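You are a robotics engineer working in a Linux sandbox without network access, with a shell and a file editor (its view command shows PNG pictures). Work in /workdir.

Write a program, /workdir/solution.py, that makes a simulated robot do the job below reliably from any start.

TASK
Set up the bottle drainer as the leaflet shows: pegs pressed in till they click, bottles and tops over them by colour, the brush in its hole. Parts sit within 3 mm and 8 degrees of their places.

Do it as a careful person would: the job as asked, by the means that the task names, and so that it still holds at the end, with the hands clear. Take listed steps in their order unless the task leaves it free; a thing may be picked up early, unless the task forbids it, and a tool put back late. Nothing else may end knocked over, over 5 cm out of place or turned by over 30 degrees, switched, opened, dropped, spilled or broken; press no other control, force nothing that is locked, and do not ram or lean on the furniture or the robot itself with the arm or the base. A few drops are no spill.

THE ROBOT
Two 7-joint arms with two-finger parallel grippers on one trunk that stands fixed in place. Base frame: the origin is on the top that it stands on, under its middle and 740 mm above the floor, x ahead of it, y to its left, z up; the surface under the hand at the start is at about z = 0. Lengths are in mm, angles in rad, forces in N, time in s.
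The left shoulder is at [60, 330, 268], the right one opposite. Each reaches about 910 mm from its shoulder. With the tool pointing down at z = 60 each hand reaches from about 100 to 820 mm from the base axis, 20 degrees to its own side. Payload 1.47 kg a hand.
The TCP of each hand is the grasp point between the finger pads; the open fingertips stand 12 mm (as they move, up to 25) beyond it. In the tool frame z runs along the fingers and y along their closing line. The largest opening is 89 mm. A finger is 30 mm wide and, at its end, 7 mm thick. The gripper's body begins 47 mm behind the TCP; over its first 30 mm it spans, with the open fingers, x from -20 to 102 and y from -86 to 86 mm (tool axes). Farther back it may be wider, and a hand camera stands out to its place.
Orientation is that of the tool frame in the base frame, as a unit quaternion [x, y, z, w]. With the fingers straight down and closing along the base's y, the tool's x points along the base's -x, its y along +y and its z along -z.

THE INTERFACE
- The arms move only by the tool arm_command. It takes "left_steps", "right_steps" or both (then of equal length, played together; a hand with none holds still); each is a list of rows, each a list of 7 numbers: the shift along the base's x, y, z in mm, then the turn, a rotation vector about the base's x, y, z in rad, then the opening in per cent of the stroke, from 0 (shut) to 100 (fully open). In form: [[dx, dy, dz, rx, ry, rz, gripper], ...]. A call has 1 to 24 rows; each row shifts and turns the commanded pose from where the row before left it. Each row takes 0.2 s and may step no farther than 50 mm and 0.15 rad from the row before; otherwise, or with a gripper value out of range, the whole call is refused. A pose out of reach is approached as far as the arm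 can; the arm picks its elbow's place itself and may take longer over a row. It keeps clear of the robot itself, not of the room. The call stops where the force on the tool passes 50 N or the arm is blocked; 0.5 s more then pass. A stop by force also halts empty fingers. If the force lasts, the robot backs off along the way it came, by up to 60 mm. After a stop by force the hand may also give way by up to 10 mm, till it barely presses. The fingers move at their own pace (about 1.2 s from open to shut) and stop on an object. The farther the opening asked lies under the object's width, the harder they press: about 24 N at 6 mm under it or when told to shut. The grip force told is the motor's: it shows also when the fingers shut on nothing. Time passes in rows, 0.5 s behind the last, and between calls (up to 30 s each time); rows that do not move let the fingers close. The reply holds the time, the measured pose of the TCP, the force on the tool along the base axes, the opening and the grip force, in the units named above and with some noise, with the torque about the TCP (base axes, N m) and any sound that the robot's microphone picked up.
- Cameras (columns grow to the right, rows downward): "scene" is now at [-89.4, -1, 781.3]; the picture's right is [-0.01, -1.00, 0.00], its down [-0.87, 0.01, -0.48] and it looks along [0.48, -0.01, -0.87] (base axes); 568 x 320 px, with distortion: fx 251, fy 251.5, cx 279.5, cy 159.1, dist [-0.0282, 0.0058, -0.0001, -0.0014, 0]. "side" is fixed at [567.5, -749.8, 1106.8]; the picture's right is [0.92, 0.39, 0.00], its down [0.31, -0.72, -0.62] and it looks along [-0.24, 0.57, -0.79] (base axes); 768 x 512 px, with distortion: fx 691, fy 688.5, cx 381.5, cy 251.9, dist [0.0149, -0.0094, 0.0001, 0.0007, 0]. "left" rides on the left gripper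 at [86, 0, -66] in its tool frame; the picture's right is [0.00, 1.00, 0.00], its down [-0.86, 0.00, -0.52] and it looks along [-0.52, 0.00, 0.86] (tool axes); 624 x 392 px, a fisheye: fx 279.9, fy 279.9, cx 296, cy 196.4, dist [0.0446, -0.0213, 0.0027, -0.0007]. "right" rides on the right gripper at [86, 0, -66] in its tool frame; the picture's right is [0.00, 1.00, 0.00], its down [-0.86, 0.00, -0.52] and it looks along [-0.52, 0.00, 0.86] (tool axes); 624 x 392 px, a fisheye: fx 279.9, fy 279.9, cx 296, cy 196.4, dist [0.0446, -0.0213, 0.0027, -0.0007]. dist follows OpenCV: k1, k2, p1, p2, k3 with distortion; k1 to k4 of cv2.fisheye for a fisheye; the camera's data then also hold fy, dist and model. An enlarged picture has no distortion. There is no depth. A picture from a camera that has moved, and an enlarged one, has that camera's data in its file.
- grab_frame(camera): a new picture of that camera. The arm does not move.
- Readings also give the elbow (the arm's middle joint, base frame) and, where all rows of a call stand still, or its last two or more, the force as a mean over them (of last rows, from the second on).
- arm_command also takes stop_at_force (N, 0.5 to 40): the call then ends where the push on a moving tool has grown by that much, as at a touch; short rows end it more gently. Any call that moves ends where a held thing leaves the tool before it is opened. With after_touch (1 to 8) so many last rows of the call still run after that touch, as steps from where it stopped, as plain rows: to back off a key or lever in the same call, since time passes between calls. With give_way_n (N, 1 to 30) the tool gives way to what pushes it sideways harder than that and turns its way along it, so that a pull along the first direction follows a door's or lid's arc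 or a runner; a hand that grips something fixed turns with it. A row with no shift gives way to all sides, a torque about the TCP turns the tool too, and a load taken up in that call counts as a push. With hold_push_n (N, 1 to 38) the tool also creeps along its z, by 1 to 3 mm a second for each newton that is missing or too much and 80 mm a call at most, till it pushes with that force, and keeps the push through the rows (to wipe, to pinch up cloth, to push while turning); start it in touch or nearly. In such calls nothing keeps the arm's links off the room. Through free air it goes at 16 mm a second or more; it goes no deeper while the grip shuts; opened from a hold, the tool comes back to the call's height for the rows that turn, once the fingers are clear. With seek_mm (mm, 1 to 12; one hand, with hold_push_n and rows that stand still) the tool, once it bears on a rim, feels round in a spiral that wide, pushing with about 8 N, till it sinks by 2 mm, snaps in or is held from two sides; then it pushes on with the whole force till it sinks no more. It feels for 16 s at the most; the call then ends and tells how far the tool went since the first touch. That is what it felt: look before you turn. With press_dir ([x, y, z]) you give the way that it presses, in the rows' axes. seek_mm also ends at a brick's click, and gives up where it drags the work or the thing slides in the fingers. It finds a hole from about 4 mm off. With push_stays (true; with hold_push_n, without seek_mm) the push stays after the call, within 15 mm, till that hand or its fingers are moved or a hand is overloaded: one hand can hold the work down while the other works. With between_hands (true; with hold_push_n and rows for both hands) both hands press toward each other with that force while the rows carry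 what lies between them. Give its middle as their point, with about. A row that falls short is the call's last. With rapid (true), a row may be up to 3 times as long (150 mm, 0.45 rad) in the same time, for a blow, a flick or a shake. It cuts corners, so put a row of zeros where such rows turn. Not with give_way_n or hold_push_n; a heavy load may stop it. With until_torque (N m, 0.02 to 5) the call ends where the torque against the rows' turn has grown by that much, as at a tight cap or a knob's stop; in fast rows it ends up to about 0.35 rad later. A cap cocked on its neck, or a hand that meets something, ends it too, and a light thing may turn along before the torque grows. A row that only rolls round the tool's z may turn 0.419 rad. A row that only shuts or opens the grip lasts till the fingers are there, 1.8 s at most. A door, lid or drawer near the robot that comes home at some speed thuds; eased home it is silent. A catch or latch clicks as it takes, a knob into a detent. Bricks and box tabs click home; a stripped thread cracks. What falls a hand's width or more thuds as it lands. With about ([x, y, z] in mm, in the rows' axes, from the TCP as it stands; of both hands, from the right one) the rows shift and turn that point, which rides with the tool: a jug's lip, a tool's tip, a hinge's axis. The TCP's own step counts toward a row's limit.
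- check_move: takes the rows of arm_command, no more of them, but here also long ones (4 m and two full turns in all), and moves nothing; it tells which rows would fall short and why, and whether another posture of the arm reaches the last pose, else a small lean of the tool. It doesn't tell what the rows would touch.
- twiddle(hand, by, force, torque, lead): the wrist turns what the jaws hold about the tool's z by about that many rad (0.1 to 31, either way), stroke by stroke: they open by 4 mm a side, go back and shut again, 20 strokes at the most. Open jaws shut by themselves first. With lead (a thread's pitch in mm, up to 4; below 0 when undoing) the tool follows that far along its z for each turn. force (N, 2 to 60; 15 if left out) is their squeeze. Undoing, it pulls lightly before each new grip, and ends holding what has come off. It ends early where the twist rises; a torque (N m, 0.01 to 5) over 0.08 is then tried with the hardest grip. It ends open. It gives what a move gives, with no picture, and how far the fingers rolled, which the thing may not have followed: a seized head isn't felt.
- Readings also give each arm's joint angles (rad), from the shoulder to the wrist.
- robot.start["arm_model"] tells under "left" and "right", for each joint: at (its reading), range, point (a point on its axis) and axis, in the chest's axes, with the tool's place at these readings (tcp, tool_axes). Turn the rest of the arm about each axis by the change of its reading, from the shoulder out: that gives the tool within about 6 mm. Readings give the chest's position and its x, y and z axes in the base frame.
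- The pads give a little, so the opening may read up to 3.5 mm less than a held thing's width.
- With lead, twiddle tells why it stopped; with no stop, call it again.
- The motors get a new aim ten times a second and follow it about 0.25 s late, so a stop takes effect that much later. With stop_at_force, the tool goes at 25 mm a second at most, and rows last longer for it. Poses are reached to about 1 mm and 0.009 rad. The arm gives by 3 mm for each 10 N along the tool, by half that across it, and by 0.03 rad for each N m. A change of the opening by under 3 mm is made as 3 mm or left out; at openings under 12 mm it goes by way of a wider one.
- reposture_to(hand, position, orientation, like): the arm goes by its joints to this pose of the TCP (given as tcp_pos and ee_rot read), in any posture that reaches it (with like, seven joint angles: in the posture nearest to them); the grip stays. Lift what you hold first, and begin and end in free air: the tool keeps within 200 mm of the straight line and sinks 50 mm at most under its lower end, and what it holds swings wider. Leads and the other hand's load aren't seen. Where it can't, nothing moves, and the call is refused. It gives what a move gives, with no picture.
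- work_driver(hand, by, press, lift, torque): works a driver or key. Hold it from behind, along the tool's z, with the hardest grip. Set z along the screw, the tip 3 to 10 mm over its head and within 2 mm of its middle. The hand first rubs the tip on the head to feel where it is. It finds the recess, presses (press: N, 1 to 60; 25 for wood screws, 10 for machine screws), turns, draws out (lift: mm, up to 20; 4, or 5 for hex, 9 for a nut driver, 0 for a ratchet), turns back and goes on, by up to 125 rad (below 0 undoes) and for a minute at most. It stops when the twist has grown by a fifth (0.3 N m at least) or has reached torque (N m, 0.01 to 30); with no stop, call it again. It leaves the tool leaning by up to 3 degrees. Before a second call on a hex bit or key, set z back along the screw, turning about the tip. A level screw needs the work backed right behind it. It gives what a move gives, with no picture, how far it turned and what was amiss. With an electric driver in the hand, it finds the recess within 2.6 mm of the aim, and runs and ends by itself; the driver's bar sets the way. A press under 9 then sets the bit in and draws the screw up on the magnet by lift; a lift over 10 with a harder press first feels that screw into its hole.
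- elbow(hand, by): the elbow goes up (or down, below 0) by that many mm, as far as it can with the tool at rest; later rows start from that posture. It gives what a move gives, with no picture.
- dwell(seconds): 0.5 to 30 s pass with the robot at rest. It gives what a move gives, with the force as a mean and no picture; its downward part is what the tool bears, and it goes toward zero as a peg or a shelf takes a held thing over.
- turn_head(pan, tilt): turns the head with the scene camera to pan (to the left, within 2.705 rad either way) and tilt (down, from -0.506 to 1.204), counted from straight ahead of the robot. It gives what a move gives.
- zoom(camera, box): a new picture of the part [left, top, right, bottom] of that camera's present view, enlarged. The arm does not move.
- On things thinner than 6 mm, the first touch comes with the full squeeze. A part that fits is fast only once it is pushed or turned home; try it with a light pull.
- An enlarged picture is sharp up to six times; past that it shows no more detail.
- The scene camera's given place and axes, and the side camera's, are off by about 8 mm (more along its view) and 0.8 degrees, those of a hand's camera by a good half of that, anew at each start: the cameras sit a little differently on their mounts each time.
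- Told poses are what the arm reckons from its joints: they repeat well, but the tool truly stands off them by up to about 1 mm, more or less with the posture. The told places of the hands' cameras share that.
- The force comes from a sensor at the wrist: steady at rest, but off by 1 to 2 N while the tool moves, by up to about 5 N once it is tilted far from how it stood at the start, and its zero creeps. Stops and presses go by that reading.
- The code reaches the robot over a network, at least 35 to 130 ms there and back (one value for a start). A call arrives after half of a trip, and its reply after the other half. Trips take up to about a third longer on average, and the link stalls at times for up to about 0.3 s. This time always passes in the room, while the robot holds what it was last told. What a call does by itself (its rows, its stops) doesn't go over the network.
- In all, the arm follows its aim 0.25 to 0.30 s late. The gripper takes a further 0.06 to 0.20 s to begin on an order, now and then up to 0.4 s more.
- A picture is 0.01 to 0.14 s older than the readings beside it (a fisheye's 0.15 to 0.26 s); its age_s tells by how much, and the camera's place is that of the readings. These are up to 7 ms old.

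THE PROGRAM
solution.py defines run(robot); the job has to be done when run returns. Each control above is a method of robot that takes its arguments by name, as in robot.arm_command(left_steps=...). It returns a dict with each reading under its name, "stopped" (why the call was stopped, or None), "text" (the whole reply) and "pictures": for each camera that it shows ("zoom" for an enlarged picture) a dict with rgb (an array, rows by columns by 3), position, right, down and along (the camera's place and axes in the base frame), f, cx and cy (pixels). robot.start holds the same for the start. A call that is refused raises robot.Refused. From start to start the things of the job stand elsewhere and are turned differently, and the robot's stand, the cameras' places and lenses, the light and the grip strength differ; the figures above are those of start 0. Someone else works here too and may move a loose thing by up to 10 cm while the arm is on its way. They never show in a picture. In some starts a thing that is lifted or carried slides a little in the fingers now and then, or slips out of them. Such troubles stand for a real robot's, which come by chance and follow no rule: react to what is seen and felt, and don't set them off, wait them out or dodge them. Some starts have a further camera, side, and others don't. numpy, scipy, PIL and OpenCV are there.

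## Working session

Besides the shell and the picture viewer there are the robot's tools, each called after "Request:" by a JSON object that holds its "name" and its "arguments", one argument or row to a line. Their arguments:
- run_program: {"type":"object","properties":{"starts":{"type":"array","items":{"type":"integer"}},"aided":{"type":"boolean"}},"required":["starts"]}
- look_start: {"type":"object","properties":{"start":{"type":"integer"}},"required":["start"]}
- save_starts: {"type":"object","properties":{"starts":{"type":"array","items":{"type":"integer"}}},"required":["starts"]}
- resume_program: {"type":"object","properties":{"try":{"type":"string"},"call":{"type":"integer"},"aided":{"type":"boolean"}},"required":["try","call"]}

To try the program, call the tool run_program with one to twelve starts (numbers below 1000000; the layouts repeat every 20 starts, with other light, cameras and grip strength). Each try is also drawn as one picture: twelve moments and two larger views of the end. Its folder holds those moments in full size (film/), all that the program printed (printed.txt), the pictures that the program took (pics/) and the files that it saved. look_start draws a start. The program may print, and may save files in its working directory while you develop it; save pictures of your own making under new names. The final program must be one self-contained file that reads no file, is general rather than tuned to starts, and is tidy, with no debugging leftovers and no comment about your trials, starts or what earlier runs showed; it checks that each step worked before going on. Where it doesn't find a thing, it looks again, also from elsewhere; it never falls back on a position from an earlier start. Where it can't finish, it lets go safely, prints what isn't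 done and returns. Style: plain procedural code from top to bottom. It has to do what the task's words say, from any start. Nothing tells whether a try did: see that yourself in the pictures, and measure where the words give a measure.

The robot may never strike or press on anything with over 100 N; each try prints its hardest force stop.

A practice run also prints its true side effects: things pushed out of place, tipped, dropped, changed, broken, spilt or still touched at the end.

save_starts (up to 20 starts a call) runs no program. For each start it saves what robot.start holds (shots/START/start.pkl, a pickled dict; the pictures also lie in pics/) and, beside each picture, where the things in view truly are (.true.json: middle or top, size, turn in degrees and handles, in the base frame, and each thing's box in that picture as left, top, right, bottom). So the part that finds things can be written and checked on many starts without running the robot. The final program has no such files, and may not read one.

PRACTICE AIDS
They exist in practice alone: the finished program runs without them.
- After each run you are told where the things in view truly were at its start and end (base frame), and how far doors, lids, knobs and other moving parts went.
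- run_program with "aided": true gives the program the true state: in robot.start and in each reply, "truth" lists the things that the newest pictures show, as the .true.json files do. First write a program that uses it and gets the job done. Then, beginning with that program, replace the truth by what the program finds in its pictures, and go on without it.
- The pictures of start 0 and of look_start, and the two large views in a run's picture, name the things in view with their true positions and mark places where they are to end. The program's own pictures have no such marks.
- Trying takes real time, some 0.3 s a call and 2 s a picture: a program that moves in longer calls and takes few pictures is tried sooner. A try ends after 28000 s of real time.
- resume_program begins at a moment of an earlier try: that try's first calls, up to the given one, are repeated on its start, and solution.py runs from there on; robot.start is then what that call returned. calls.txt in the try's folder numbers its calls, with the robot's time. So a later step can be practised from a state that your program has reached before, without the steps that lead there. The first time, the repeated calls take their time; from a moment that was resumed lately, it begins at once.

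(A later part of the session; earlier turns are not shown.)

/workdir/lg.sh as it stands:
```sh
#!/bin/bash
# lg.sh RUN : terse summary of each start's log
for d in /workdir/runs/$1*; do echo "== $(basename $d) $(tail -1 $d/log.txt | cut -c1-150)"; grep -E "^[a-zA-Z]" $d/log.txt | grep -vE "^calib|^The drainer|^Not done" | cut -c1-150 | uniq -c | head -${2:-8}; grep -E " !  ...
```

Request:
{"name": "run_program", "arguments": {
  "starts": [67,68,71,72,74,75,76,77,78,63,64,65],
  "aided": true
}}

```text
start 67: the program ran to its end; ended at 1578 s after 1014 calls; force stops 0; side effects: none; picture: runs/029_start67/film.png
truly, at the start (base frame, mm): drainer base middle [331.0, 120.0, 14.0], turned -17.0 degrees; pink baby bottle middle [351.0, -245.0, 57.0], turned -91.0 degrees; pink bottle top middle [441.0, -159.0, 30.0], turned -91.0 degrees; green baby bottle middle [439.0, -247.0, 57.0], turned -91.0 degrees; green bottle top middle [245.0, -176.0, 30.0], turned -119.0 degrees; blue baby bottle middle [157.0, -194.0, 53.0], turned -172.0 degrees; blue bottle top middle [353.0, -157.0, 30.0], turned -91.0 degrees; teat brush middle [438.0, 376.0, 79.0], turned -92.0 degrees; long peg middle [354.0, 433.0, 54.0], turned -92.0 degrees; long peg middle [353.0, 378.0, 54.0], turned -92.0 degrees; long peg middle [351.0, 323.0, 54.0], turned -92.0 degrees; short peg middle [225.0, 405.0, 11.0], turned 28.0 degrees; short peg middle [225.0, 349.0, 11.0], turned 52.0 degrees; short peg middle [261.0, 326.0, 24.0], turned -92.0 degrees; drainer leaflet middle [615.0, 85.0, 133.0], turned -90.0 degrees; cream tray middle [352.0, -201.0, 6.0], turned -91.0 degrees
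truly, at the end (base frame, mm): drainer base middle [327.0, 124.0, 14.0], turned -18.0 degrees; pink baby bottle middle [232.0, 191.0, 80.0], turned -92.0 degrees; pink bottle top middle [211.0, 117.0, 53.0], turned -1.0 degrees; green baby bottle middle [309.0, 167.0, 80.0], turned 180.0 degrees; green bottle top middle [286.0, 94.0, 53.0], turned 136.0 degrees; blue baby bottle middle [387.0, 142.0, 80.0], turned -52.0 degrees; blue bottle top middle [363.0, 70.0, 53.0], turned 150.0 degrees; teat brush middle [441.0, 86.0, 82.0], turned -92.0 degrees; long peg middle [233.0, 192.0, 63.0], turned -94.0 degrees; long peg middle [386.0, 142.0, 63.0], turned -93.0 degrees; long peg middle [309.0, 167.0, 63.0], turned -92.0 degrees; short peg middle [286.0, 95.0, 33.0], turned -106.0 degrees; short peg middle [362.0, 70.0, 33.0], turned -122.0 degrees; short peg middle [210.0, 119.0, 33.0], turned -123.0 degrees; glass brush middle [350.0, -685.0, 99.0], turned -90.0 degrees; steel beaker middle [265.0, -685.0, 57.0], turned -90.0 degrees

start 68: the program ran to its end; ended at 2195 s after 1318 calls; force stops 0; side effects: none; picture: runs/029_start68/film.png
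truly, at the start (base frame, mm): drainer base middle [330.0, 81.0, 14.0], turned 82.0 degrees; pink baby bottle middle [358.0, -277.0, 57.0], turned -88.0 degrees; pink bottle top middle [443.0, -186.0, 30.0], turned -88.0 degrees; green baby bottle middle [446.0, -273.0, 57.0], turned -88.0 degrees; green bottle top middle [153.0, -179.0, 26.0], turned -134.0 degrees; blue baby bottle middle [254.0, -274.0, 57.0], turned 18.0 degrees; blue bottle top middle [355.0, -189.0, 30.0], turned -88.0 degrees; teat brush middle [436.0, 385.0, 79.0], turned -86.0 degrees; long peg middle [347.0, 434.0, 54.0], turned -86.0 degrees; long peg middle [351.0, 379.0, 54.0], turned -86.0 degrees; long peg middle [355.0, 324.0, 54.0], turned -86.0 degrees; short peg middle [257.0, 449.0, 11.0], turned 177.0 degrees; short peg middle [219.0, 356.0, 11.0], turned -103.0 degrees; short peg middle [265.0, 318.0, 24.0], turned -86.0 degrees; orange t-shirt middle [158.0, 814.0, 32.0], its own corners (two of the hem, then the upper outer ends) [[71.0, 806.0, 2.0], [144.0, 819.0, 1.0], [204.0, 716.0, 1.0], [100.0, 890.0, 1.0]], the middle of its top edge [246.0, 791.0, 2.0], 21% lying open; drainer leaflet middle [615.0, 85.0, 133.0], turned -90.0 degrees
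truly, at the end (base frame, mm): drainer base middle [328.0, 84.0, 14.0], turned 82.0 degrees; pink baby bottle middle [358.0, -277.0, 57.0], turned -88.0 degrees; pink bottle top middle [443.0, -186.0, 30.0], turned -88.0 degrees; green baby bottle middle [446.0, -273.0, 57.0], turned -88.0 degrees; green bottle top middle [153.0, -179.0, 26.0], turned -134.0 degrees; blue baby bottle middle [254.0, -274.0, 57.0], turned 18.0 degrees; blue bottle top middle [355.0, -189.0, 30.0], turned -88.0 degrees; teat brush middle [456.0, 403.0, 79.0], turned -83.0 degrees; long peg middle [276.0, -20.0, 63.0], turned 154.0 degrees; long peg middle [288.0, 59.0, 63.0], turned -84.0 degrees; long peg middle [299.0, 137.0, 63.0], turned 0.0 degrees; short peg middle [363.0, 48.0, 33.0], turned 91.0 degrees; short peg middle [418.0, 339.0, 11.0], turned 90.0 degrees; short peg middle [352.0, -31.0, 34.0], turned -83.0 degrees; glass brush middle [350.0, -685.0, 99.0], turned -90.0 degrees; steel beaker middle [265.0, -685.0, 57.0], turned -90.0 degrees

start 71: the program ran to its end; ended at 1341 s after 921 calls; force stops 1, the hardest at 50 N; side effects: none; picture: runs/029_start71/film.png
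truly, at the start (base frame, mm): drainer base middle [296.0, 108.0, 14.0], turned -18.0 degrees; pink baby bottle middle [321.0, -213.0, 57.0], turned -92.0 degrees; pink bottle top middle [412.0, -128.0, 30.0], turned -92.0 degrees; green baby bottle middle [409.0, -216.0, 57.0], turned -92.0 degrees; green bottle top middle [223.0, -105.0, 30.0], turned 7.0 degrees; blue baby bottle middle [225.0, -243.0, 57.0], turned 101.0 degrees; blue bottle top middle [325.0, -125.0, 30.0], turned -92.0 degrees; teat brush middle [438.0, 425.0, 79.0], turned -89.0 degrees; long peg middle [351.0, 478.0, 54.0], turned -89.0 degrees; long peg middle [353.0, 423.0, 54.0], turned -89.0 degrees; long peg middle [354.0, 368.0, 54.0], turned -89.0 degrees; short peg middle [245.0, 457.0, 11.0], turned -25.0 degrees; short peg middle [222.0, 410.0, 11.0], turned -34.0 degrees; short peg middle [264.0, 366.0, 24.0], turned -89.0 degrees; drainer leaflet middle [607.0, 125.0, 133.0], turned -89.0 degrees; grey tray middle [343.0, 423.0, 13.0], turned -89.0 degrees
truly, at the end (base frame, mm): drainer base middle [292.0, 111.0, 14.0], turned -19.0 degrees; pink baby bottle middle [199.0, 180.0, 80.0], turned -92.0 degrees; pink bottle top middle [175.0, 107.0, 53.0], turned 117.0 degrees; green baby bottle middle [275.0, 155.0, 80.0], turned 178.0 degrees; green bottle top middle [252.0, 82.0, 53.0], turned -37.0 degrees; blue baby bottle middle [351.0, 129.0, 80.0], turned 27.0 degrees; blue bottle top middle [327.0, 57.0, 53.0], turned -2.0 degrees; teat brush middle [406.0, 74.0, 82.0], turned -135.0 degrees; long peg middle [351.0, 130.0, 63.0], turned -89.0 degrees; long peg middle [275.0, 155.0, 63.0], turned -89.0 degrees; long peg middle [200.0, 181.0, 64.0], turned -89.0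 degrees; short peg middle [251.0, 83.0, 33.0], turned -62.0 degrees; short peg middle [327.0, 58.0, 33.0], turned -105.0 degrees; short peg middle [175.0, 109.0, 34.0], turned 175.0 degrees; glass brush middle [350.0, -635.0, 99.0], turned -90.0 degrees; steel beaker middle [265.0, -635.0, 57.0], turned -90.0 degrees

start 72: the program ran to its end; ended at 1460 s after 1019 calls; force stops 0; side effects: none; picture: runs/029_start72/film.png
truly, at the start (base frame, mm): drainer base middle [302.0, 8.0, 14.0], turned 158.0 degrees; pink baby bottle middle [345.0, -357.0, 57.0], turned -90.0 degrees; pink bottle top middle [433.0, -269.0, 30.0], turned -90.0 degrees; green baby bottle middle [433.0, -357.0, 57.0], turned -90.0 degrees; green bottle top middle [269.0, -244.0, 30.0], turned -175.0 degrees; blue baby bottle middle [181.0, -386.0, 53.0], turned -122.0 degrees; blue bottle top middle [345.0, -269.0, 30.0], turned -90.0 degrees; teat brush middle [441.0, 300.0, 79.0], turned -85.0 degrees; long peg middle [351.0, 347.0, 54.0], turned -85.0 degrees; long peg middle [356.0, 292.0, 54.0], turned -85.0 degrees; long peg middle [361.0, 238.0, 54.0], turned -85.0 degrees; short peg middle [256.0, 306.0, 11.0], turned -18.0 degrees; short peg middle [303.0, 268.0, 11.0], turned -56.0 degrees; short peg middle [271.0, 230.0, 24.0], turned -85.0 degrees; drainer leaflet middle [615.0, -15.0, 133.0], turned -90.0 degrees; grey tray middle [346.0, 291.0, 13.0], turned -85.0 degrees
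truly, at the end (base frame, mm): drainer base middle [301.0, 10.0, 14.0], turned 158.0 degrees; pink baby bottle middle [390.0, -65.0, 80.0], turned -88.0 degrees; pink bottle top middle [417.0, 7.0, 53.0], turned 15.0 degrees; green baby bottle middle [315.0, -35.0, 80.0], turned -106.0 degrees; green bottle top middle [343.0, 37.0, 53.0], turned -86.0 degrees; blue baby bottle middle [242.0, -5.0, 80.0], turned -123.0 degrees; blue bottle top middle [270.0, 67.0, 53.0], turned -59.0 degrees; teat brush middle [189.0, 56.0, 82.0], turned -42.0 degrees; long peg middle [315.0, -34.0, 63.0], turned -42.0 degrees; long peg middle [241.0, -4.0, 63.0], turned -79.0 degrees; long peg middle [389.0, -64.0, 63.0], turned -86.0 degrees; short peg middle [269.0, 66.0, 34.0], turned 14.0 degrees; short peg middle [343.0, 36.0, 33.0], turned 59.0 degrees; short peg middle [418.0, 6.0, 33.0], turned -117.0 degrees; yellow tea towel middle [288.0, -587.0, 28.0], its own corners [[285.0, -630.0, 1.0], [256.0, -708.0, 1.0], [338.0, -592.0, 1.0], [334.0, -453.0, 1.0]], 19% lying open; orange t-shirt middle [159.0, 714.0, 32.0], its own corners (two of the hem, then the upper outer ends) [[71.0, 706.0, 2.0], [144.0, 719.0, 1.0], [204.0, 616.0, 1.0], [100.0, 790.0, 1.0]], the middle of its top edge [246.0, 691.0, 2.0], 21% lying open

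start 74: the program ran to its end; ended at 1631 s after 1058 calls; force stops 0; side effects: none; picture: runs/029_start74/film.png
truly, at the start (base frame, mm): drainer base middle [328.0, 88.0, 14.0], turned -26.0 degrees; pink baby bottle middle [334.0, -251.0, 57.0], turned -92.0 degrees; pink bottle top middle [426.0, -167.0, 30.0], turned -92.0 degrees; green baby bottle middle [422.0, -255.0, 57.0], turned -92.0 degrees; green bottle top middle [250.0, -160.0, 30.0], turned -92.0 degrees; blue baby bottle middle [125.0, -226.0, 53.0], turned -40.0 degrees; blue bottle top middle [338.0, -164.0, 30.0], turned -92.0 degrees; teat brush middle [435.0, 380.0, 79.0], turned -90.0 degrees; long peg middle [350.0, 435.0, 54.0], turned -90.0 degrees; long peg middle [350.0, 380.0, 54.0], turned -90.0 degrees; long peg middle [350.0, 325.0, 54.0], turned -90.0 degrees; short peg middle [283.0, 443.0, 11.0], turned -37.0 degrees; short peg middle [223.0, 370.0, 11.0], turned -34.0 degrees; short peg middle [260.0, 325.0, 24.0], turned -90.0 degrees; cream tray middle [336.0, -208.0, 6.0], turned -92.0 degrees; drainer leaflet middle [615.0, 85.0, 133.0], turned -90.0 degrees
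truly, at the end (base frame, mm): drainer base middle [324.0, 92.0, 14.0], turned -26.0 degrees; pink baby bottle middle [240.0, 173.0, 80.0], turned -92.0 degrees; pink bottle top middle [208.0, 103.0, 53.0], turned -17.0 degrees; green baby bottle middle [312.0, 137.0, 80.0], turned 177.0 degrees; green bottle top middle [280.0, 68.0, 53.0], turned 163.0 degrees; blue baby bottle middle [385.0, 103.0, 80.0], turned -143.0 degrees; blue bottle top middle [352.0, 34.0, 53.0], turned -2.0 degrees; teat brush middle [432.0, 40.0, 82.0], turned -150.0 degrees; long peg middle [240.0, 172.0, 64.0], turned -89.0 degrees; long peg middle [385.0, 103.0, 63.0], turned -90.0 degrees; long peg middle [313.0, 137.0, 63.0], turned -90.0 degrees; short peg middle [280.0, 69.0, 33.0], turned -92.0 degrees; short peg middle [352.0, 34.0, 33.0], turned -120.0 degrees; short peg middle [208.0, 103.0, 33.0], turned -135.0 degrees; glass brush middle [350.0, -685.0, 99.0], turned -90.0 degrees; steel beaker middle [265.0, -685.0, 57.0], turned -90.0 degrees

start 75: the program ran to its end; ended at 1362 s after 891 calls; force stops 0; side effects: none; picture: runs/029_start75/film.png
truly, at the start (base frame, mm): drainer base middle [298.0, 134.0, 14.0], turned 35.0 degrees; pink baby bottle middle [357.0, -201.0, 57.0], turned -91.0 degrees; pink bottle top middle [446.0, -115.0, 30.0], turned -91.0 degrees; green baby bottle middle [445.0, -203.0, 57.0], turned -91.0 degrees; green bottle top middle [64.0, -129.0, 26.0], turned -55.0 degrees; blue baby bottle middle [277.0, -184.0, 57.0], turned -81.0 degrees; blue bottle top middle [358.0, -113.0, 30.0], turned -91.0 degrees; teat brush middle [443.0, 442.0, 79.0], turned -85.0 degrees; long peg middle [353.0, 489.0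, 54.0], turned -85.0 degrees; long peg middle [358.0, 435.0, 54.0], turned -85.0 degrees; long peg middle [363.0, 380.0, 54.0], turned -85.0 degrees; short peg middle [298.0, 516.0, 11.0], turned 7.0 degrees; short peg middle [291.0, 442.0, 11.0], turned -102.0 degrees; short peg middle [274.0, 372.0, 24.0], turned -85.0 degrees; drainer leaflet middle [615.0, 135.0, 133.0], turned -90.0 degrees; orange t-shirt middle [159.0, 864.0, 32.0], its own corners (two of the hem, then the upper outer ends) [[71.0, 856.0, 2.0], [144.0, 869.0, 1.0], [204.0, 766.0, 1.0], [100.0, 940.0, 1.0]], the middle of its top edge [246.0, 841.0, 2.0], 21% lying open
truly, at the end (base frame, mm): drainer base middle [295.0, 137.0, 14.0], turned 34.0 degrees; pink baby bottle middle [184.0, 106.0, 80.0], turned -91.0 degrees; pink bottle top middle [227.0, 43.0, 53.0], turned -46.0 degrees; green baby bottle middle [250.0, 150.0, 80.0], turned -119.0 degrees; green bottle top middle [294.0, 89.0, 53.0], turned -115.0 degrees; blue baby bottle middle [315.0, 195.0, 80.0], turned 9.0 degrees; blue bottle top middle [359.0, 132.0, 53.0], turned 29.0 degrees; teat brush middle [394.0, 205.0, 82.0], turned -85.0 degrees; long peg middle [250.0, 150.0, 63.0], turned -83.0 degrees; long peg middle [316.0, 195.0, 63.0], turned -86.0 degrees; long peg middle [184.0, 105.0, 63.0], turned -84.0 degrees; short peg middle [359.0, 132.0, 33.0], turned -61.0 degrees; short peg middle [293.0, 87.0, 33.0], turned 1.0 degrees; short peg middle [226.0, 42.0, 33.0], turned 168.0 degrees; glass brush middle [350.0, -635.0, 99.0], turned -90.0 degrees; steel beaker middle [265.0, -635.0, 57.0], turned -90.0 degrees

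start 76: the program ran to its end; ended at 447 s after 253 calls; force stops 0; side effects: none; picture: runs/029_start76/film.png
truly, at the start (base frame, mm): drainer base middle [294.0, 60.0, 14.0], turned -3.0 degrees; pink baby bottle middle [342.0, -275.0, 57.0], turned -92.0 degrees; pink bottle top middle [433.0, -190.0, 30.0], turned -92.0 degrees; green baby bottle middle [430.0, -278.0, 57.0], turned -92.0 degrees; green bottle top middle [124.0, -172.0, 26.0], turned -69.0 degrees; blue baby bottle middle [177.0, -257.0, 53.0], turned -7.0 degrees; blue bottle top middle [345.0, -187.0, 30.0], turned -92.0 degrees; teat brush middle [444.0, 386.0, 79.0], turned -88.0 degrees; long peg middle [357.0, 438.0, 54.0], turned -88.0 degrees; long peg middle [359.0, 383.0, 54.0], turned -88.0 degrees; long peg middle [361.0, 328.0, 54.0], turned -88.0 degrees; short peg middle [316.0, 455.0, 11.0], turned 178.0 degrees; short peg middle [322.0, 344.0, 11.0], turned -132.0 degrees; short peg middle [271.0, 325.0, 24.0], turned -88.0 degrees; drainer leaflet middle [613.0, 125.0, 133.0], turned -91.0 degrees; grey tray middle [349.0, 383.0, 13.0], turned -88.0 degrees
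truly, at the end (base frame, mm): drainer base middle [293.0, 61.0, 14.0], turned -3.0 degrees; pink baby bottle middle [342.0, -275.0, 57.0], turned -92.0 degrees; pink bottle top middle [433.0, -190.0, 30.0], turned -92.0 degrees; green baby bottle middle [430.0, -278.0, 57.0], turned -92.0 degrees; green bottle top middle [124.0, -172.0, 26.0], turned -69.0 degrees; blue baby bottle middle [177.0, -257.0, 53.0], turned -7.0 degrees; blue bottle top middle [345.0, -187.0, 30.0], turned -92.0 degrees; teat brush middle [444.0, 386.0, 79.0], turned -88.0 degrees; long peg middle [185.0, 102.0, 63.0], turned 153.0 degrees; long peg middle [265.0, 98.0, 63.0], turned -87.0 degrees; long peg middle [361.0, 328.0, 54.0], turned -88.0 degrees; short peg middle [316.0, 457.0, 11.0], turned 88.0 degrees; short peg middle [323.0, 343.0, 11.0], turned -42.0 degrees; short peg middle [271.0, 325.0, 24.0], turned -88.0 degrees; glass brush middle [350.0, -685.0, 99.0], turned -90.0 degrees; steel beaker middle [265.0, -685.0, 57.0], turned -90.0 degrees

start 77: the program ran to its end; ended at 428 s after 244 calls; force stops 0; side effects: none; picture: runs/029_start77/film.png
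truly, at the start (base frame, mm): drainer base middle [293.0, 80.0, 14.0], turned -125.0 degrees; pink baby bottle middle [356.0, -252.0, 57.0], turned -91.0 degrees; pink bottle top middle [445.0, -166.0, 30.0], turned -91.0 degrees; green baby bottle middle [444.0, -254.0, 57.0], turned -91.0 degrees; green bottle top middle [250.0, -154.0, 30.0], turned 82.0 degrees; blue baby bottle middle [163.0, -209.0, 53.0], turned 80.0 degrees; blue bottle top middle [357.0, -164.0, 30.0], turned -91.0 degrees; teat brush middle [433.0, 389.0, 79.0], turned -87.0 degrees; long peg middle [345.0, 439.0, 54.0], turned -87.0 degrees; long peg middle [349.0, 384.0, 54.0], turned -87.0 degrees; long peg middle [352.0, 329.0, 54.0], turned -87.0 degrees; short peg middle [223.0, 429.0, 11.0], turned -58.0 degrees; short peg middle [278.0, 382.0, 11.0], turned -79.0 degrees; short peg middle [262.0, 324.0, 24.0], turned -87.0 degrees; drainer leaflet middle [615.0, 85.0, 133.0], turned -90.0 degrees; cream tray middle [357.0, -208.0, 6.0], turned -91.0 degrees
truly, at the end (base frame, mm): drainer base middle [291.0, 80.0, 14.0], turned -125.0 degrees; pink baby bottle middle [356.0, -252.0, 57.0], turned -91.0 degrees; pink bottle top middle [445.0, -166.0, 30.0], turned -91.0 degrees; green baby bottle middle [444.0, -254.0, 57.0], turned -91.0 degrees; green bottle top middle [250.0, -154.0, 30.0], turned 82.0 degrees; blue baby bottle middle [163.0, -209.0, 53.0], turned 80.0 degrees; blue bottle top middle [357.0, -164.0, 30.0], turned -91.0 degrees; teat brush middle [432.0, 390.0, 79.0], turned -86.0 degrees; long peg middle [383.0, 151.0, 63.0], turned -86.0 degrees; long peg middle [338.0, 85.0, 63.0], turned -87.0 degrees; long peg middle [351.0, 329.0, 54.0], turned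 -86.0 degrees; short peg middle [222.0, 429.0, 11.0], turned 31.0 degrees; short peg middle [277.0, 382.0, 11.0], turned 11.0 degrees; short peg middle [261.0, 324.0, 24.0], turned -86.0 degrees; glass brush middle [350.0, -685.0, 99.0], turned -90.0 degrees; steel beaker middle [265.0, -685.0, 57.0], turned -90.0 degrees

start 78: the program ran to its end; ended at 1349 s after 904 calls; force stops 0; side effects: none; picture: runs/029_start78/film.png
truly, at the start (base frame, mm): drainer base middle [309.0, 87.0, 14.0], turned 108.0 degrees; pink baby bottle middle [340.0, -254.0, 57.0], turned -90.0 degrees; pink bottle top middle [428.0, -166.0, 30.0], turned -90.0 degrees; green baby bottle middle [428.0, -254.0, 57.0], turned -90.0 degrees; green bottle top middle [167.0, -189.0, 26.0], turned 170.0 degrees; blue baby bottle middle [227.0, -288.0, 57.0], turned 41.0 degrees; blue bottle top middle [340.0, -166.0, 30.0], turned -90.0 degrees; teat brush middle [439.0, 391.0, 79.0], turned -85.0 degrees; long peg middle [349.0, 438.0, 54.0], turned -85.0 degrees; long peg middle [354.0, 384.0, 54.0], turned -85.0 degrees; long peg middle [359.0, 329.0, 54.0], turned -85.0 degrees; short peg middle [234.0, 390.0, 11.0], turned -151.0 degrees; short peg middle [265.0, 375.0, 24.0], turned -85.0 degrees; short peg middle [270.0, 320.0, 24.0], turned -85.0 degrees; grey tray middle [344.0, 383.0, 13.0], turned -85.0 degrees; cream tray middle [340.0, -210.0, 6.0], turned -90.0 degrees
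truly, at the end (base frame, mm): drainer base middle [305.0, 91.0, 14.0], turned 108.0 degrees; pink baby bottle middle [304.0, -25.0, 80.0], turned -89.0 degrees; pink bottle top middle [378.0, -2.0, 53.0], turned -165.0 degrees; green baby bottle middle [280.0, 50.0, 80.0], turned 1.0 degrees; green bottle top middle [353.0, 75.0, 53.0], turned 171.0 degrees; blue baby bottle middle [255.0, 129.0, 80.0], turned 116.0 degrees; blue bottle top middle [328.0, 151.0, 53.0], turned -135.0 degrees; teat brush middle [267.0, 205.0, 82.0], turned -86.0 degrees; long peg middle [305.0, -25.0, 63.0], turned 156.0 degrees; long peg middle [255.0, 127.0, 63.0], turned -175.0 degrees; long peg middle [280.0, 51.0, 64.0], turned -85.0 degrees; short peg middle [328.0, 151.0, 33.0], turned -29.0 degrees; short peg middle [353.0, 75.0, 33.0], turned -84.0 degrees; short peg middle [377.0, -1.0, 33.0], turned -70.0 degrees; glass brush middle [350.0, -685.0, 99.0], turned -90.0 degrees; steel beaker middle [265.0, -685.0, 57.0], turned -90.0 degrees

start 63: the program ran to its end; ended at 1650 s after 1043 calls; force stops 1, the hardest at 50 N; side effects: none; picture: runs/029_start63/film.png
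truly, at the start (base frame, mm): drainer base middle [288.0, 90.0, 14.0], turned -94.0 degrees; pink baby bottle middle [357.0, -258.0, 57.0], turned -84.0 degrees; pink bottle top middle [436.0, -162.0, 30.0], turned -84.0 degrees; green baby bottle middle [445.0, -249.0, 57.0], turned -84.0 degrees; green bottle top middle [261.0, -180.0, 30.0], turned -84.0 degrees; blue baby bottle middle [101.0, -231.0, 53.0], turned 35.0 degrees; blue bottle top middle [348.0, -171.0, 30.0], turned -84.0 degrees; teat brush middle [435.0, 380.0, 79.0], turned -90.0 degrees; long peg middle [350.0, 435.0, 54.0], turned -90.0 degrees; long peg middle [350.0, 380.0, 54.0], turned -90.0 degrees; long peg middle [350.0, 325.0, 54.0], turned -90.0 degrees; short peg middle [308.0, 431.0, 11.0], turned -110.0 degrees; short peg middle [223.0, 363.0, 11.0], turned -42.0 degrees; short peg middle [260.0, 325.0, 24.0], turned -90.0 degrees; grey tray middle [340.0, 380.0, 13.0], turned -90.0 degrees; drainer leaflet middle [615.0, 85.0, 133.0], turned -90.0 degrees
truly, at the end (base frame, mm): drainer base middle [286.0, 92.0, 14.0], turned -94.0 degrees; pink baby bottle middle [330.0, 199.0, 80.0], turned -84.0 degrees; pink bottle top middle [254.0, 205.0, 53.0], turned -40.0 degrees; green baby bottle middle [325.0, 118.0, 80.0], turned -84.0 degrees; green bottle top middle [249.0, 124.0, 53.0], turned 22.0 degrees; blue baby bottle middle [318.0, 39.0, 80.0], turned -100.0 degrees; blue bottle top middle [243.0, 45.0, 53.0], turned 20.0 degrees; teat brush middle [278.0, -27.0, 82.0], turned -90.0 degrees; long peg middle [329.0, 199.0, 63.0], turned -90.0 degrees; long peg middle [318.0, 39.0, 63.0], turned -104.0 degrees; long peg middle [324.0, 119.0, 63.0], turned -90.0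 degrees; short peg middle [248.0, 125.0, 33.0], turned -104.0 degrees; short peg middle [242.0, 45.0, 33.0], turned -76.0 degrees; short peg middle [253.0, 204.0, 34.0], turned -90.0 degrees; glass brush middle [350.0, -685.0, 99.0], turned -90.0 degrees; steel beaker middle [265.0, -685.0, 57.0], turned -90.0 degrees

start 64: the program ran to its end; ended at 1207 s after 853 calls; force stops 0; side effects: none; picture: runs/029_start64/film.png
truly, at the start (base frame, mm): drainer base middle [279.0, 21.0, 14.0], turned -112.0 degrees; pink baby bottle middle [290.0, -304.0, 57.0], turned -90.0 degrees; pink bottle top middle [378.0, -216.0, 30.0], turned -90.0 degrees; green baby bottle middle [378.0, -304.0, 57.0], turned -90.0 degrees; green bottle top middle [184.0, -206.0, 30.0], turned 178.0 degrees; blue baby bottle middle [175.0, -296.0, 57.0], turned 111.0 degrees; blue bottle top middle [290.0, -216.0, 30.0], turned -90.0 degrees; teat brush middle [387.0, 338.0, 79.0], turned -87.0 degrees; long peg middle [300.0, 389.0, 54.0], turned -87.0 degrees; long peg middle [302.0, 334.0, 54.0], turned -87.0 degrees; long peg middle [305.0, 279.0, 54.0], turned -87.0 degrees; short peg middle [249.0, 354.0, 11.0], turned 102.0 degrees; short peg middle [212.0, 330.0, 24.0], turned -87.0 degrees; short peg middle [215.0, 275.0, 24.0], turned -87.0 degrees; drainer leaflet middle [560.0, 72.0, 133.0], turned -92.0 degrees; cream tray middle [290.0, -260.0, 6.0], turned -90.0 degrees
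truly, at the end (base frame, mm): drainer base middle [274.0, 26.0, 14.0], turned -112.0 degrees; pink baby bottle middle [347.0, 116.0, 80.0], turned -89.0 degrees; pink bottle top middle [276.0, 143.0, 53.0], turned 76.0 degrees; green baby bottle middle [318.0, 41.0, 80.0], turned -30.0 degrees; green bottle top middle [248.0, 69.0, 53.0], turned -92.0 degrees; blue baby bottle middle [288.0, -32.0, 80.0], turned 125.0 degrees; blue bottle top middle [218.0, -6.0, 53.0], turned -11.0 degrees; teat brush middle [230.0, -85.0, 82.0], turned -76.0 degrees; long peg middle [348.0, 115.0, 63.0], turned -87.0 degrees; long peg middle [289.0, -33.0, 63.0], turned -105.0 degrees; long peg middle [319.0, 41.0, 64.0], turned -88.0 degrees; short peg middle [219.0, -6.0, 33.0], turned -165.0 degrees; short peg middle [248.0, 69.0, 33.0], turned 107.0 degrees; short peg middle [277.0, 143.0, 34.0], turned -118.0 degrees; glass brush middle [300.0, -735.0, 99.0], turned -90.0 degrees; yellow tea towel middle [238.0, -537.0, 28.0], its own corners [[235.0, -580.0, 1.0], [206.0, -658.0, 1.0], [288.0, -542.0, 1.0], [284.0, -402.0, 1.0]], 19% lying open

start 65: the program ran to its end; ended at 1157 s after 799 calls; force stops 0; side effects: none; picture: runs/029_start65/film.png
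truly, at the start (base frame, mm): drainer base middle [278.0, 177.0, 14.0], turned -13.0 degrees; pink baby bottle middle [291.0, -194.0, 57.0], turned -94.0 degrees; pink bottle top middle [385.0, -112.0, 30.0], turned -94.0 degrees; green baby bottle middle [379.0, -200.0, 57.0], turned -94.0 degrees; green bottle top middle [219.0, -87.0, 30.0], turned 139.0 degrees; blue baby bottle middle [32.0, -196.0, 53.0], turned -178.0 degrees; blue bottle top middle [297.0, -106.0, 30.0], turned -94.0 degrees; teat brush middle [383.0, 426.0, 79.0], turned -87.0 degrees; long peg middle [295.0, 476.0, 54.0], turned -87.0 degrees; long peg middle [298.0, 421.0, 54.0], turned -87.0 degrees; long peg middle [301.0, 366.0, 54.0], turned -87.0 degrees; short peg middle [170.0, 482.0, 11.0], turned 169.0 degrees; short peg middle [208.0, 416.0, 24.0], turned -87.0 degrees; short peg middle [211.0, 361.0, 24.0], turned -87.0 degrees; drainer leaflet middle [562.0, 147.0, 133.0], turned -89.0 degrees; orange t-shirt middle [108.0, 864.0, 32.0], its own corners (two of the hem, then the upper outer ends) [[21.0, 856.0, 2.0], [94.0, 869.0, 1.0], [154.0, 766.0, 1.0], [50.0, 940.0, 1.0]], the middle of its top edge [196.0, 841.0, 2.0], 21% lying open
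truly, at the end (base frame, mm): drainer base middle [274.0, 180.0, 14.0], turned -13.0 degrees; pink baby bottle middle [176.0, 240.0, 80.0], turned -169.0 degrees; pink bottle top middle [159.0, 166.0, 53.0], turned -4.0 degrees; green baby bottle middle [254.0, 222.0, 80.0], turned 10.0 degrees; green bottle top middle [236.0, 147.0, 53.0], turned 124.0 degrees; blue baby bottle middle [331.0, 204.0, 80.0], turned -102.0 degrees; blue bottle top middle [313.0, 129.0, 53.0], turned -94.0 degrees; teat brush middle [391.0, 152.0, 82.0], turned -133.0 degrees; long peg middle [176.0, 240.0, 63.0], turned 168.0 degrees; long peg middle [331.0, 204.0, 63.0], turned -89.0 degrees; long peg middle [253.0, 222.0, 63.0], turned -88.0 degrees; short peg middle [314.0, 129.0, 33.0], turned -135.0 degrees; short peg middle [158.0, 166.0, 33.0], turned -163.0 degrees; short peg middle [236.0, 148.0, 33.0], turned -149.0 degrees; glass brush middle [300.0, -635.0, 99.0], turned -90.0 degrees; steel beaker middle [215.0, -635.0, 57.0], turned -90.0 degrees
```

```bash
cd /workdir; ./lg.sh 029 7 | cut -c1-170
```

```text
== 029_start63 The drainer is set up.
  681 #415   ! snap stopped in row 1 (left hand): the force on the tool passed its limit at 50 N (the readings [247.5 124.2  76.7] [0.7 0.6 0.7]
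  773 #455   ! None stopped in row 5 (left hand): the force on the tool changed by as much as was asked; the c [388.8 430.   34.4] [ 0.5  0.2 -0.3]
  938 #571   ! None stopped in row 7 (right hand): the force on the tool changed by as much as was asked; the  [333.5 198.8 114.7] [0.  1.4 0.2]
  957 #586   ! None stopped in row 6 (right hand): the force on the tool changed by as much as was asked; the  [332.  198.9 115.5] [0.3 1.  0.2]
 1038 #635   ! None stopped in row 6 (left hand): the force on the tool changed by as much as was asked; the c [330.3 198.7 116. ] [0.2 0.3 0.4]
 1058 #652   ! None stopped in row 5 (left hand): the force on the tool changed by as much as was asked; the c [329.7 199.5 115.6] [0.2 0.4 0. ]
 1138 #698   ! None stopped in row 8 (right hand): the force on the tool changed by as much as was asked; the  [323.7 120.6 115.2] [0.3 0.9 0.5]
== 029_start64 The drainer is set up.
      1 blue top: the fingers did not shut on the top
  606 #422   ! None stopped in row 7 (right hand): the force on the tool changed by as much as was asked; the  [349.3 115.4 115.9] [-0.1 -0.2  0.7]
  627 #441   ! None stopped in row 5 (right hand): the force on the tool changed by as much as was asked; the  [347.8 116.3 115.9] [-0.3 -0.1  0.9]
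  647 #459   ! None stopped in row 6 (right hand): the force on the tool changed by as much as was asked; the  [347.3 116.  116.1] [-0.5 -0.6  1. ]
  716 #507   ! None stopped in row 7 (right hand): the force on the tool changed by as much as was asked; the  [317.9  42.  115.9] [-0.5 -0.3  0.9]
  732 #521   ! None stopped in row 6 (right hand): the force on the tool changed by as much as was asked; the  [318.1  41.7 116.1] [-0.3 -0.2  0.9]
  797 #566   ! None stopped in row 6 (right hand): the force on the tool changed by as much as was asked; the  [291.8 -31.3 119.7] [-0.7 -0.6  0.7]
  822 #589   ! None stopped in row 5 (right hand): the force on the tool changed by as much as was asked; the  [287.6 -32.6 119.8] [-0.4 -0.8  0.9]
== 029_start65 The drainer is set up.
  634 #433   ! None stopped in row 5 (left hand): the force on the tool changed by as much as was asked; the c [176.8 240.1 119.1] [ 0.   0.1 -0.1]
  698 #477   ! None stopped in row 7 (left hand): the force on the tool changed by as much as was asked; the c [254.9 221.8 116.4] [ 0.4 -0.3  0.1]
  723 #500   ! None stopped in row 6 (left hand): the force on the tool changed by as much as was asked; the c [254.2 222.3 116.4] [ 0.4  0.1 -0.1]
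  744 #517   ! None stopped in row 6 (left hand): the force on the tool changed by as much as was asked; the c [254.  222.5 114.6] [ 0.4  0.1 -0.3]
  809 #555   ! None stopped in row 7 (right hand): the force on the tool changed by as much as was asked; the  [329.7 203.  118.4] [-0.2  0.1  0.8]
  886 #605   ! None stopped in row 5 (left hand): the force on the tool changed by as much as was asked; the c [159.  166.5  58.8] [ 0.6  0.  -0.2]
  910 #627   ! None stopped in row 5 (left hand): the force on the tool changed by as much as was asked; the c [158.7 166.4  58.5] [ 0.9 -0.3 -0.7]
== 029_start67 The drainer is set up.
  671 #408   ! None stopped in row 4 (left hand): the force on the tool changed by as much as was asked; the c [385.2 419.9  37.3] [ 0.2  0.6 -0.1]
  847 #514   ! None stopped in row 6 (right hand): the force on the tool changed by as much as was asked; the  [411.9 321.2  33.9] [1.4 1.1 0.8]
 1011 #623   ! None stopped in row 7 (right hand): the force on the tool changed by as much as was asked; the  [235.4 192.5 115.8] [0.4 1.  0.7]
 1035 #645   ! None stopped in row 6 (right hand): the force on the tool changed by as much as was asked; the  [232.9 192.2 115.4] [0.4 1.  0.9]
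 1112 #697   ! None stopped in row 6 (right hand): the force on the tool changed by as much as was asked; the  [311.3 167.9 116.2] [0.2 1.  0.8]
 1136 #719   ! None stopped in row 7 (right hand): the force on the tool changed by as much as was asked; the  [310.1 167.2 115.2] [0.5 1.6 0.8]
 1216 #773   ! None stopped in row 6 (right hand): the force on the tool changed by as much as was asked; the  [386.6 141.4 118.8] [0.3 1.2 1.4]
== 029_start68 Not done: short peg in hole 6, pink bottle, green bottle, blue bottle, pink top, green top, blue top, yellow brush
      1 long peg in hole 1: the long peg slipped out of the fingers
     10 long peg in hole 3: the long peg is not where it was
      1 short peg in hole 5: the short peg slipped out of the fingers
      3 short peg in hole 5: the fingers met something on their way to the short peg
     12 short peg in hole 6: the fingers met something on their way to the short peg
  138 #65   ! thud stopped in row 24 (left hand): the held thing left the tool; the commanded pose is now the [278.  -23.1 199.1] [0.4 0.5 0. ]
  940 #518   ! None stopped in row 8 (left hand): the force on the tool changed by as much as was asked; the c [303.2 333.   29.6] [ 0.7  0.2 -0.1]
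  943 #520   ! None stopped in row 2 (left hand): the force on the tool changed by as much as was asked; the c [303.2 333.   29.6] [0.2 0.1 0.3]
 1137 #662   ! None stopped in row 5 (left hand): the arm was blocked (forearm on something outside); the comm [378.5  68.6  97. ] [ 0.   1.1 -0.3]
 1156 #673   ! None stopped in row 5 (left hand): the held thing left the tool; the commanded pose is now the  [362.2  23.9 100.9] [ 0.1  0.1 -0.4]
 1206 #699   ! None stopped in row 5 (left hand): the force on the tool changed by as much as was asked; the c [319.2 109.5  63.5] [ 0.3 -0.3  0. ]
 1286 #748   ! None stopped in row 6 (left hand): the force on the tool changed by as much as was asked; the c [416.4 327.5  30.8] [ 0.1 -0.2 -0.3]
== 029_start71 The drainer is set up.
      1 long peg in hole 3: the long peg is not where it was
  760 #510   ! snap stopped in row 1 (left hand): the force on the tool passed its limit at 50 N (the readings [328.1  58.4  77.1] [-0.3  0.8  1.3]
  808 #544   ! None stopped in row 6 (left hand): the force on the tool changed by as much as was asked; the c [201.6 179.8 116.2] [-0.2  0.6  0.2]
  828 #560   ! None stopped in row 6 (left hand): the force on the tool changed by as much as was asked; the c [200.1 179.9 115.7] [-0.4  0.4  0.3]
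  890 #599   ! None stopped in row 6 (right hand): the force on the tool changed by as much as was asked; the  [276.9 154.4 115.5] [0.2 0.5 0.6]
  911 #617   ! None stopped in row 6 (right hand): the force on the tool changed by as much as was asked; the  [276.  154.  115.3] [0.  0.3 1.3]
  981 #662   ! None stopped in row 5 (right hand): the force on the tool changed by as much as was asked; the  [351.7 128.2 118.7] [ 0.4 -0.1  1.2]
 1057 #706   ! None stopped in row 6 (left hand): the force on the tool changed by as much as was asked; the c [175.3 106.6  59. ] [-0.3  0.7  0.3]
== 029_start72 The drainer is set up.
      3 green top: the fingers met something on their way to the top
  474 #324   ! None stopped in row 5 (left hand): the force on the tool changed by as much as was asked; the c [416.5 243.1  33.1] [ 0.  -0.1  0.4]
  643 #444   ! None stopped in row 5 (left hand): the force on the tool changed by as much as was asked; the c [414.1 237.6  33.2] [0.4 0.1 0.4]
  791 #546   ! None stopped in row 7 (right hand): the force on the tool changed by as much as was asked; the  [393.9 -66.4 116.2] [ 0.  -0.3  0.4]
  847 #585   ! None stopped in row 6 (right hand): the force on the tool changed by as much as was asked; the  [391.3 -63.6 116.2] [0.2 0.1 0. ]
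  870 #607   ! None stopped in row 5 (right hand): the force on the tool changed by as much as was asked; the  [390.3 -64.8 116.1] [ 0.  -0.2  0.4]
  893 #629   ! None stopped in row 6 (right hand): the force on the tool changed by as much as was asked; the  [390.2 -64.6 115.7] [0.2 0.1 0.6]
  945 #662   ! None stopped in row 7 (right hand): the force on the tool changed by as much as was asked; the  [316.2 -34.2 116.2] [-0.1 -0.2  0.4]
== 029_start74 The drainer is set up.
  642 #377   ! None stopped in row 5 (left hand): the force on the tool changed by as much as was asked; the c [418.4 324.6  33.6] [0.1 0.6 1.1]
  839 #487   ! None stopped in row 4 (left hand): the force on the tool changed by as much as was asked; the c [390.3 429.7  34.3] [0.4 0.5 1.7]
 1000 #607   ! None stopped in row 5 (right hand): the force on the tool changed by as much as was asked; the  [243.6 173.  116.2] [0.6 0.2 0.1]
 1018 #623   ! None stopped in row 6 (right hand): the force on the tool changed by as much as was asked; the  [240.6 172.5 115.7] [0.2 0.  0.5]
 1088 #666   ! None stopped in row 6 (right hand): the force on the tool changed by as much as was asked; the  [314.3 138.3 115.8] [ 0.6 -0.2  0.3]
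 1112 #688   ! None stopped in row 6 (right hand): the force on the tool changed by as much as was asked; the  [314.1 137.1 115.8] [ 0.7 -0.4  0.2]
 1189 #739   ! None stopped in row 7 (right hand): the force on the tool changed by as much as was asked; the  [388.  100.7 119.8] [ 0.2  0.  -0.5]
== 029_start75 The drainer is set up.
  642 #401   ! None stopped in row 5 (left hand): the force on the tool changed by as much as was asked; the c [410.8 389.1  33.1] [ 0.6  0.4 -0.1]
  802 #514   ! None stopped in row 6 (right hand): the force on the tool changed by as much as was asked; the  [185.7 107.  115.5] [ 0.  -0.5  0.7]
  827 #536   ! None stopped in row 6 (right hand): the force on the tool changed by as much as was asked; the  [184.8 106.6 116.2] [-0.2 -0.1  0.7]
  900 #582   ! None stopped in row 6 (right hand): the force on the tool changed by as much as was asked; the  [251.3 153.1 116.1] [ 0.  -0.4  0.5]
  919 #597   ! None stopped in row 6 (right hand): the force on the tool changed by as much as was asked; the  [251. 151. 116.] [-0.1 -0.1  0.7]
 1005 #654   ! None stopped in row 5 (left hand): the force on the tool changed by as much as was asked; the c [319.  195.5 115.9] [ 0.4 -0.1  0.6]
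 1027 #672   ! None stopped in row 6 (left hand): the force on the tool changed by as much as was asked; the c [317.6 195.3 115.1] [ 0.5 -0.1  0.7]
== 029_start76 Not done: long peg in hole 3, short peg in hole 4, short peg in hole 5, short peg in hole 6, pink bottle, green bottle, blue bottle, pink top, green t
     20 long peg in hole 3: there is no way to take the long peg
== 029_start77 Not done: long peg in hole 3, short peg in hole 4, short peg in hole 5, short peg in hole 6, pink bottle, green bottle, blue bottle, pink top, green t
      1 long peg in hole 3: the long peg is not where it was
     19 long peg in hole 3: there is no way to take the long peg
== 029_start78 The drainer is set up.
  682 #423   ! None stopped in row 6 (left hand): the force on the tool changed by as much as was asked; the c [401.  338.4  36.9] [ 0.6 -0.5 -0.4]
  844 #542   ! None stopped in row 6 (right hand): the force on the tool changed by as much as was asked; the  [306.3 -24.5 116.9] [ 0.  -0.3  0. ]
  865 #561   ! None stopped in row 5 (right hand): the force on the tool changed by as much as was asked; the  [305.1 -25.2 116.4] [0.  0.  0.2]
  927 #605   ! None stopped in row 6 (right hand): the force on the tool changed by as much as was asked; the  [281.1  52.9 115.6] [-0.1 -0.1  0.2]
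  953 #630   ! None stopped in row 6 (right hand): the force on the tool changed by as much as was asked; the  [280.5  52.5 115. ] [ 0.1 -0.1  0.4]
 1022 #679   ! None stopped in row 5 (right hand): the force on the tool changed by as much as was asked; the  [253.7 131.  118.8] [ 0.3 -0.3  0.1]
 1094 #727   ! None stopped in row 5 (left hand): the force on the tool changed by as much as was asked; the c [378.3  -1.7  59.8] [1.1 0.2 0.4]
```

```bash
cd /workdir && sed -i 's/grep -v "snap None"/grep -vE "snap None|changed by as much"/' lg.sh; for s in 76 77; do echo == $s; grep -vE "photo|base m" runs/029_start$s/log.txt | grep -B12 -A6 -m1 "no way" | cut -c1-200; done; echo == 68;  grep -vE "photo|base m" runs/029_start68/log.txt | grep -B8 -A8 -m1 "hole 3: the long peg is not" | cut -c1-220
```

```text
== 76
  375 #193 descend (left,[358.7 383.2  74.3],yaw-30/t0) -> True
  376 #194 grip (left,pe long peg m[358.7 383.2  53.6] a[ -0.   0. 100.] s0.94,[358.7 383.2  74.3],yaw-30/t0, long peg m[ 0.   0.  20.7] a[   0.    0. -100.] s0.00) -> None
  379 #196 take (pe long peg m[358.5 383.1  53.6] a[ -0.   0. 100.] s0.94,{}) -> True
  386 #201 held long peg foot [-0.2  0.  69.5] -> [-0.2  0.3 68.5] dax [ 0.1 -0.   0. ] s0.90  TRUE d[ 0.5 -0.5 -0.9] tilt0 z[129.0, 228.0]
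  396 #208 descend (left,[264.9  98.3  99.5],yaw-30/t0,[-0.2  0.3 68.5]) -> True
  408 #223   ! snap None [265.   97.9  82.9] [ 1.6 -0.6 11.7]
  409 #223 feel 17.2:-0,-0,0 15.5:0,0,-0 14.2:-0,-0,0 12.8:0,0,0 11.7:-1,1,1 10.8:-1,1,4 10.5:0,0,4 9.3:1,0,6 7.4:1,0,5 6.6:-2,0,7 6.1:-1,2,10 5.8:-0,1,11 5.3:-1,1,14 4.9:0,1,15 1.4:2,-1,12 dxy [ 0.1 
  411 #226 lower (left,pe long peg m[264.8  98.   62.5] a[  0.   0. 100.] s0.00,True) -> 1.4
  413 #227 release (left) -> pe long peg m[264.   98.6  63.7] a[  1.  -0. 100.] s0.00
  417 #230 install (left,1) -> True
  417 #230 fill (1) -> True
  417 #230 push_out (pe long peg m[ 351.  -684.4   53.5] a[  0.  -0. 100.] s0.75) -> False
long peg in hole 3: there is no way to take the long peg
  418 #231 push_out (pe long peg m[ 351.  -684.4   53.5] a[  0.  -0. 100.] s0.75) -> False
long peg in hole 3: there is no way to take the long peg
  419 #232 push_out (pe long peg m[ 351.  -684.4   53.5] a[  0.  -0. 100.] s0.75) -> False
long peg in hole 3: there is no way to take the long peg
  420 #233 push_out (pe long peg m[ 351.  -684.4   53.5] a[  0.  -0. 100.] s0.75) -> False
long peg in hole 3: there is no way to take the long peg
== 77
  350 #198 feel 16.6:0,0,0 15.6:0,0,-0 14.8:0,0,-0 12.8:-1,-1,2 11.2:1,-1,1 9.9:0,0,3 9.0:-1,1,4 7.3:-1,0,4 6.8:1,1,4 6.1:0,0,6 5.2:-2,1,10 5.1:-0,2,12 4.4:-1,2,15 2.3:2,-0,11 1.4:-0,-1,13 dxy [-0.4 -
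  354 #203 lower (left,pe long peg m[338.3  84.4  62.5] a[  0.   0. 100.] s0.00,True) -> 1.4
  355 #204 release (left) -> pe long peg m[337.6  83.7  63.9] a[  1.  -1. 100.] s0.00
  359 #207 install (left,1) -> True
  359 #207 fill (1) -> True
  359 #207 PLAN pe long peg m[ 356.  -536.9   11.3] a[-54. -84.  -2.] s0.62 right cost 8.3 w17 pick ([ 334.6 -570.5   32.6],yaw58/t1) place ([304.6 324.5  33. ],yaw88/t0) station pe long peg m[305.6 3
  375 #209 reposture (left,[150. 540. 380.],yaw-109/t0,[-0.1 -1.  -0.5  2.2 -0.4  1.9 -2.4]) -> None
  384 #215 close_look (pe long peg m[ 356.  -536.9   11.3] a[-54. -84.  -2.] s0.62,right,[ 334.6 -570.5   32.6],yaw58/t1,[ 334.6 -570.5  150.5],[-0.7 -0.2 -0.   2.5  0.   0.9 -1.7]) RAISED the long pe
  384 #215 take (pe long peg m[ 356.  -536.9   11.3] a[-54. -84.  -2.] s0.62,{}) RAISED the long peg is not where it was
long peg in hole 3: the long peg is not where it was
  395 #222 look_at ([ 356.  -536.9    0. ],0) missing []
  395 #222 push_out (pe long peg m[ 353.1 -683.4   53.5] a[  0.  -0. 100.] s0.72) -> False
long peg in hole 3: there is no way to take the long peg
  400 #223 push_out (pe long peg m[ 353.1 -683.4   53.5] a[  0.  -0. 100.] s0.72) -> False
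long peg in hole 3: there is no way to take the long peg
  401 #224 push_out (pe long peg m[ 353.1 -683.4   53.5] a[  0.  -0. 100.] s0.72) -> False
long peg in hole 3: there is no way to take the long peg
  402 #225 push_out (pe long peg m[ 353.1 -683.4   53.5] a[  0.  -0. 100.] s0.72) -> False
long peg in hole 3: there is no way to take the long peg
== 68
  334 #200 descend (left,[287.6  58.  150.4],yaw-60/t0) -> True
  345 #215   ! snap None [290.5  54.4 136.1] [ 0.2  0.5 16.1]
  345 #215 feel 12.4:0,0,0 11.2:0,0,0 9.9:-0,0,0 7.4:0,0,0 6.3:0,0,-0 5.1:0,0,-0 3.9:-0,0,0 2.0:0,0,1 2.0:0,0,3 1.7:0,0,6 1.6:-0,0,8 1.6:0,0,12 1.4:0,0,14 1.3:0,0,16 -0.3:0,0,16 dxy [ 2.9 -3.6] CLICK
  348 #218 press_home (1) -> True
  348 #218 fill (1) -> True
  348 #218 PLAN pe long peg m[247.3 -85.7  11. ] a[   3. -100.    1.] s0.68 left cost 1.4 w23 pick ([247.4 -90.   33.9],yaw-88/t-22) place ([305.1 159.3  67. ],yaw-105/t67) 
  359 #225 close_look (pe long peg m[247.3 -85.7  11. ] a[   3. -100.    1.] s0.68,left,[247.4 -90.   33.9],yaw-88/t-22,[247.4 -90.  154. ],[ 1.2  0.3  0.   1.8 -0.1  1.4 -0.3]) RAISED the long peg is not where it was
  359 #225 take (pe long peg m[247.3 -85.7  11. ] a[   3. -100.    1.] s0.68,{}) RAISED the long peg is not where it was
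long peg in hole 3: the long peg is not where it was
  365 #228 reposture (left,[150. 540. 380.],yaw-109/t0,[-0.1 -1.  -0.5  2.2 -0.4  1.9 -2.4]) -> None
  377 #235 look_at ([247.3 -85.7   0. ],0) missing [('long peg', 'peg')]
  384 #237 reposture (right,[ 150. -540.  380.],yaw109/t0,[-0.1 -1.  -0.5  2.2 -0.4  1.9 -2.4]) -> None
        tray m[340.6 378.1   0. ] a[   7. -100.    0.] s0.95
  396 #244 look_at ([310. 320.   0.],0) missing [('long peg', 'peg')]
  402 #246 reposture (left,[150. 540. 380.],yaw-109/t0,[-0.1 -1.  -0.5  2.2 -0.4  1.9 -2.4]) -> None
  411 #252 look_at ([ 310. -280.    0.],0) missing []
  411 #252 PLAN pe long peg m[247.1 -85.9  11.1] a[   4. -100.    1.] s0.68 right cost 1.8 w23 pick ([247.6 -98.9  34. ],yaw92/t40) place ([321.2 131.3  75.7],yaw-15/t-50) 
```

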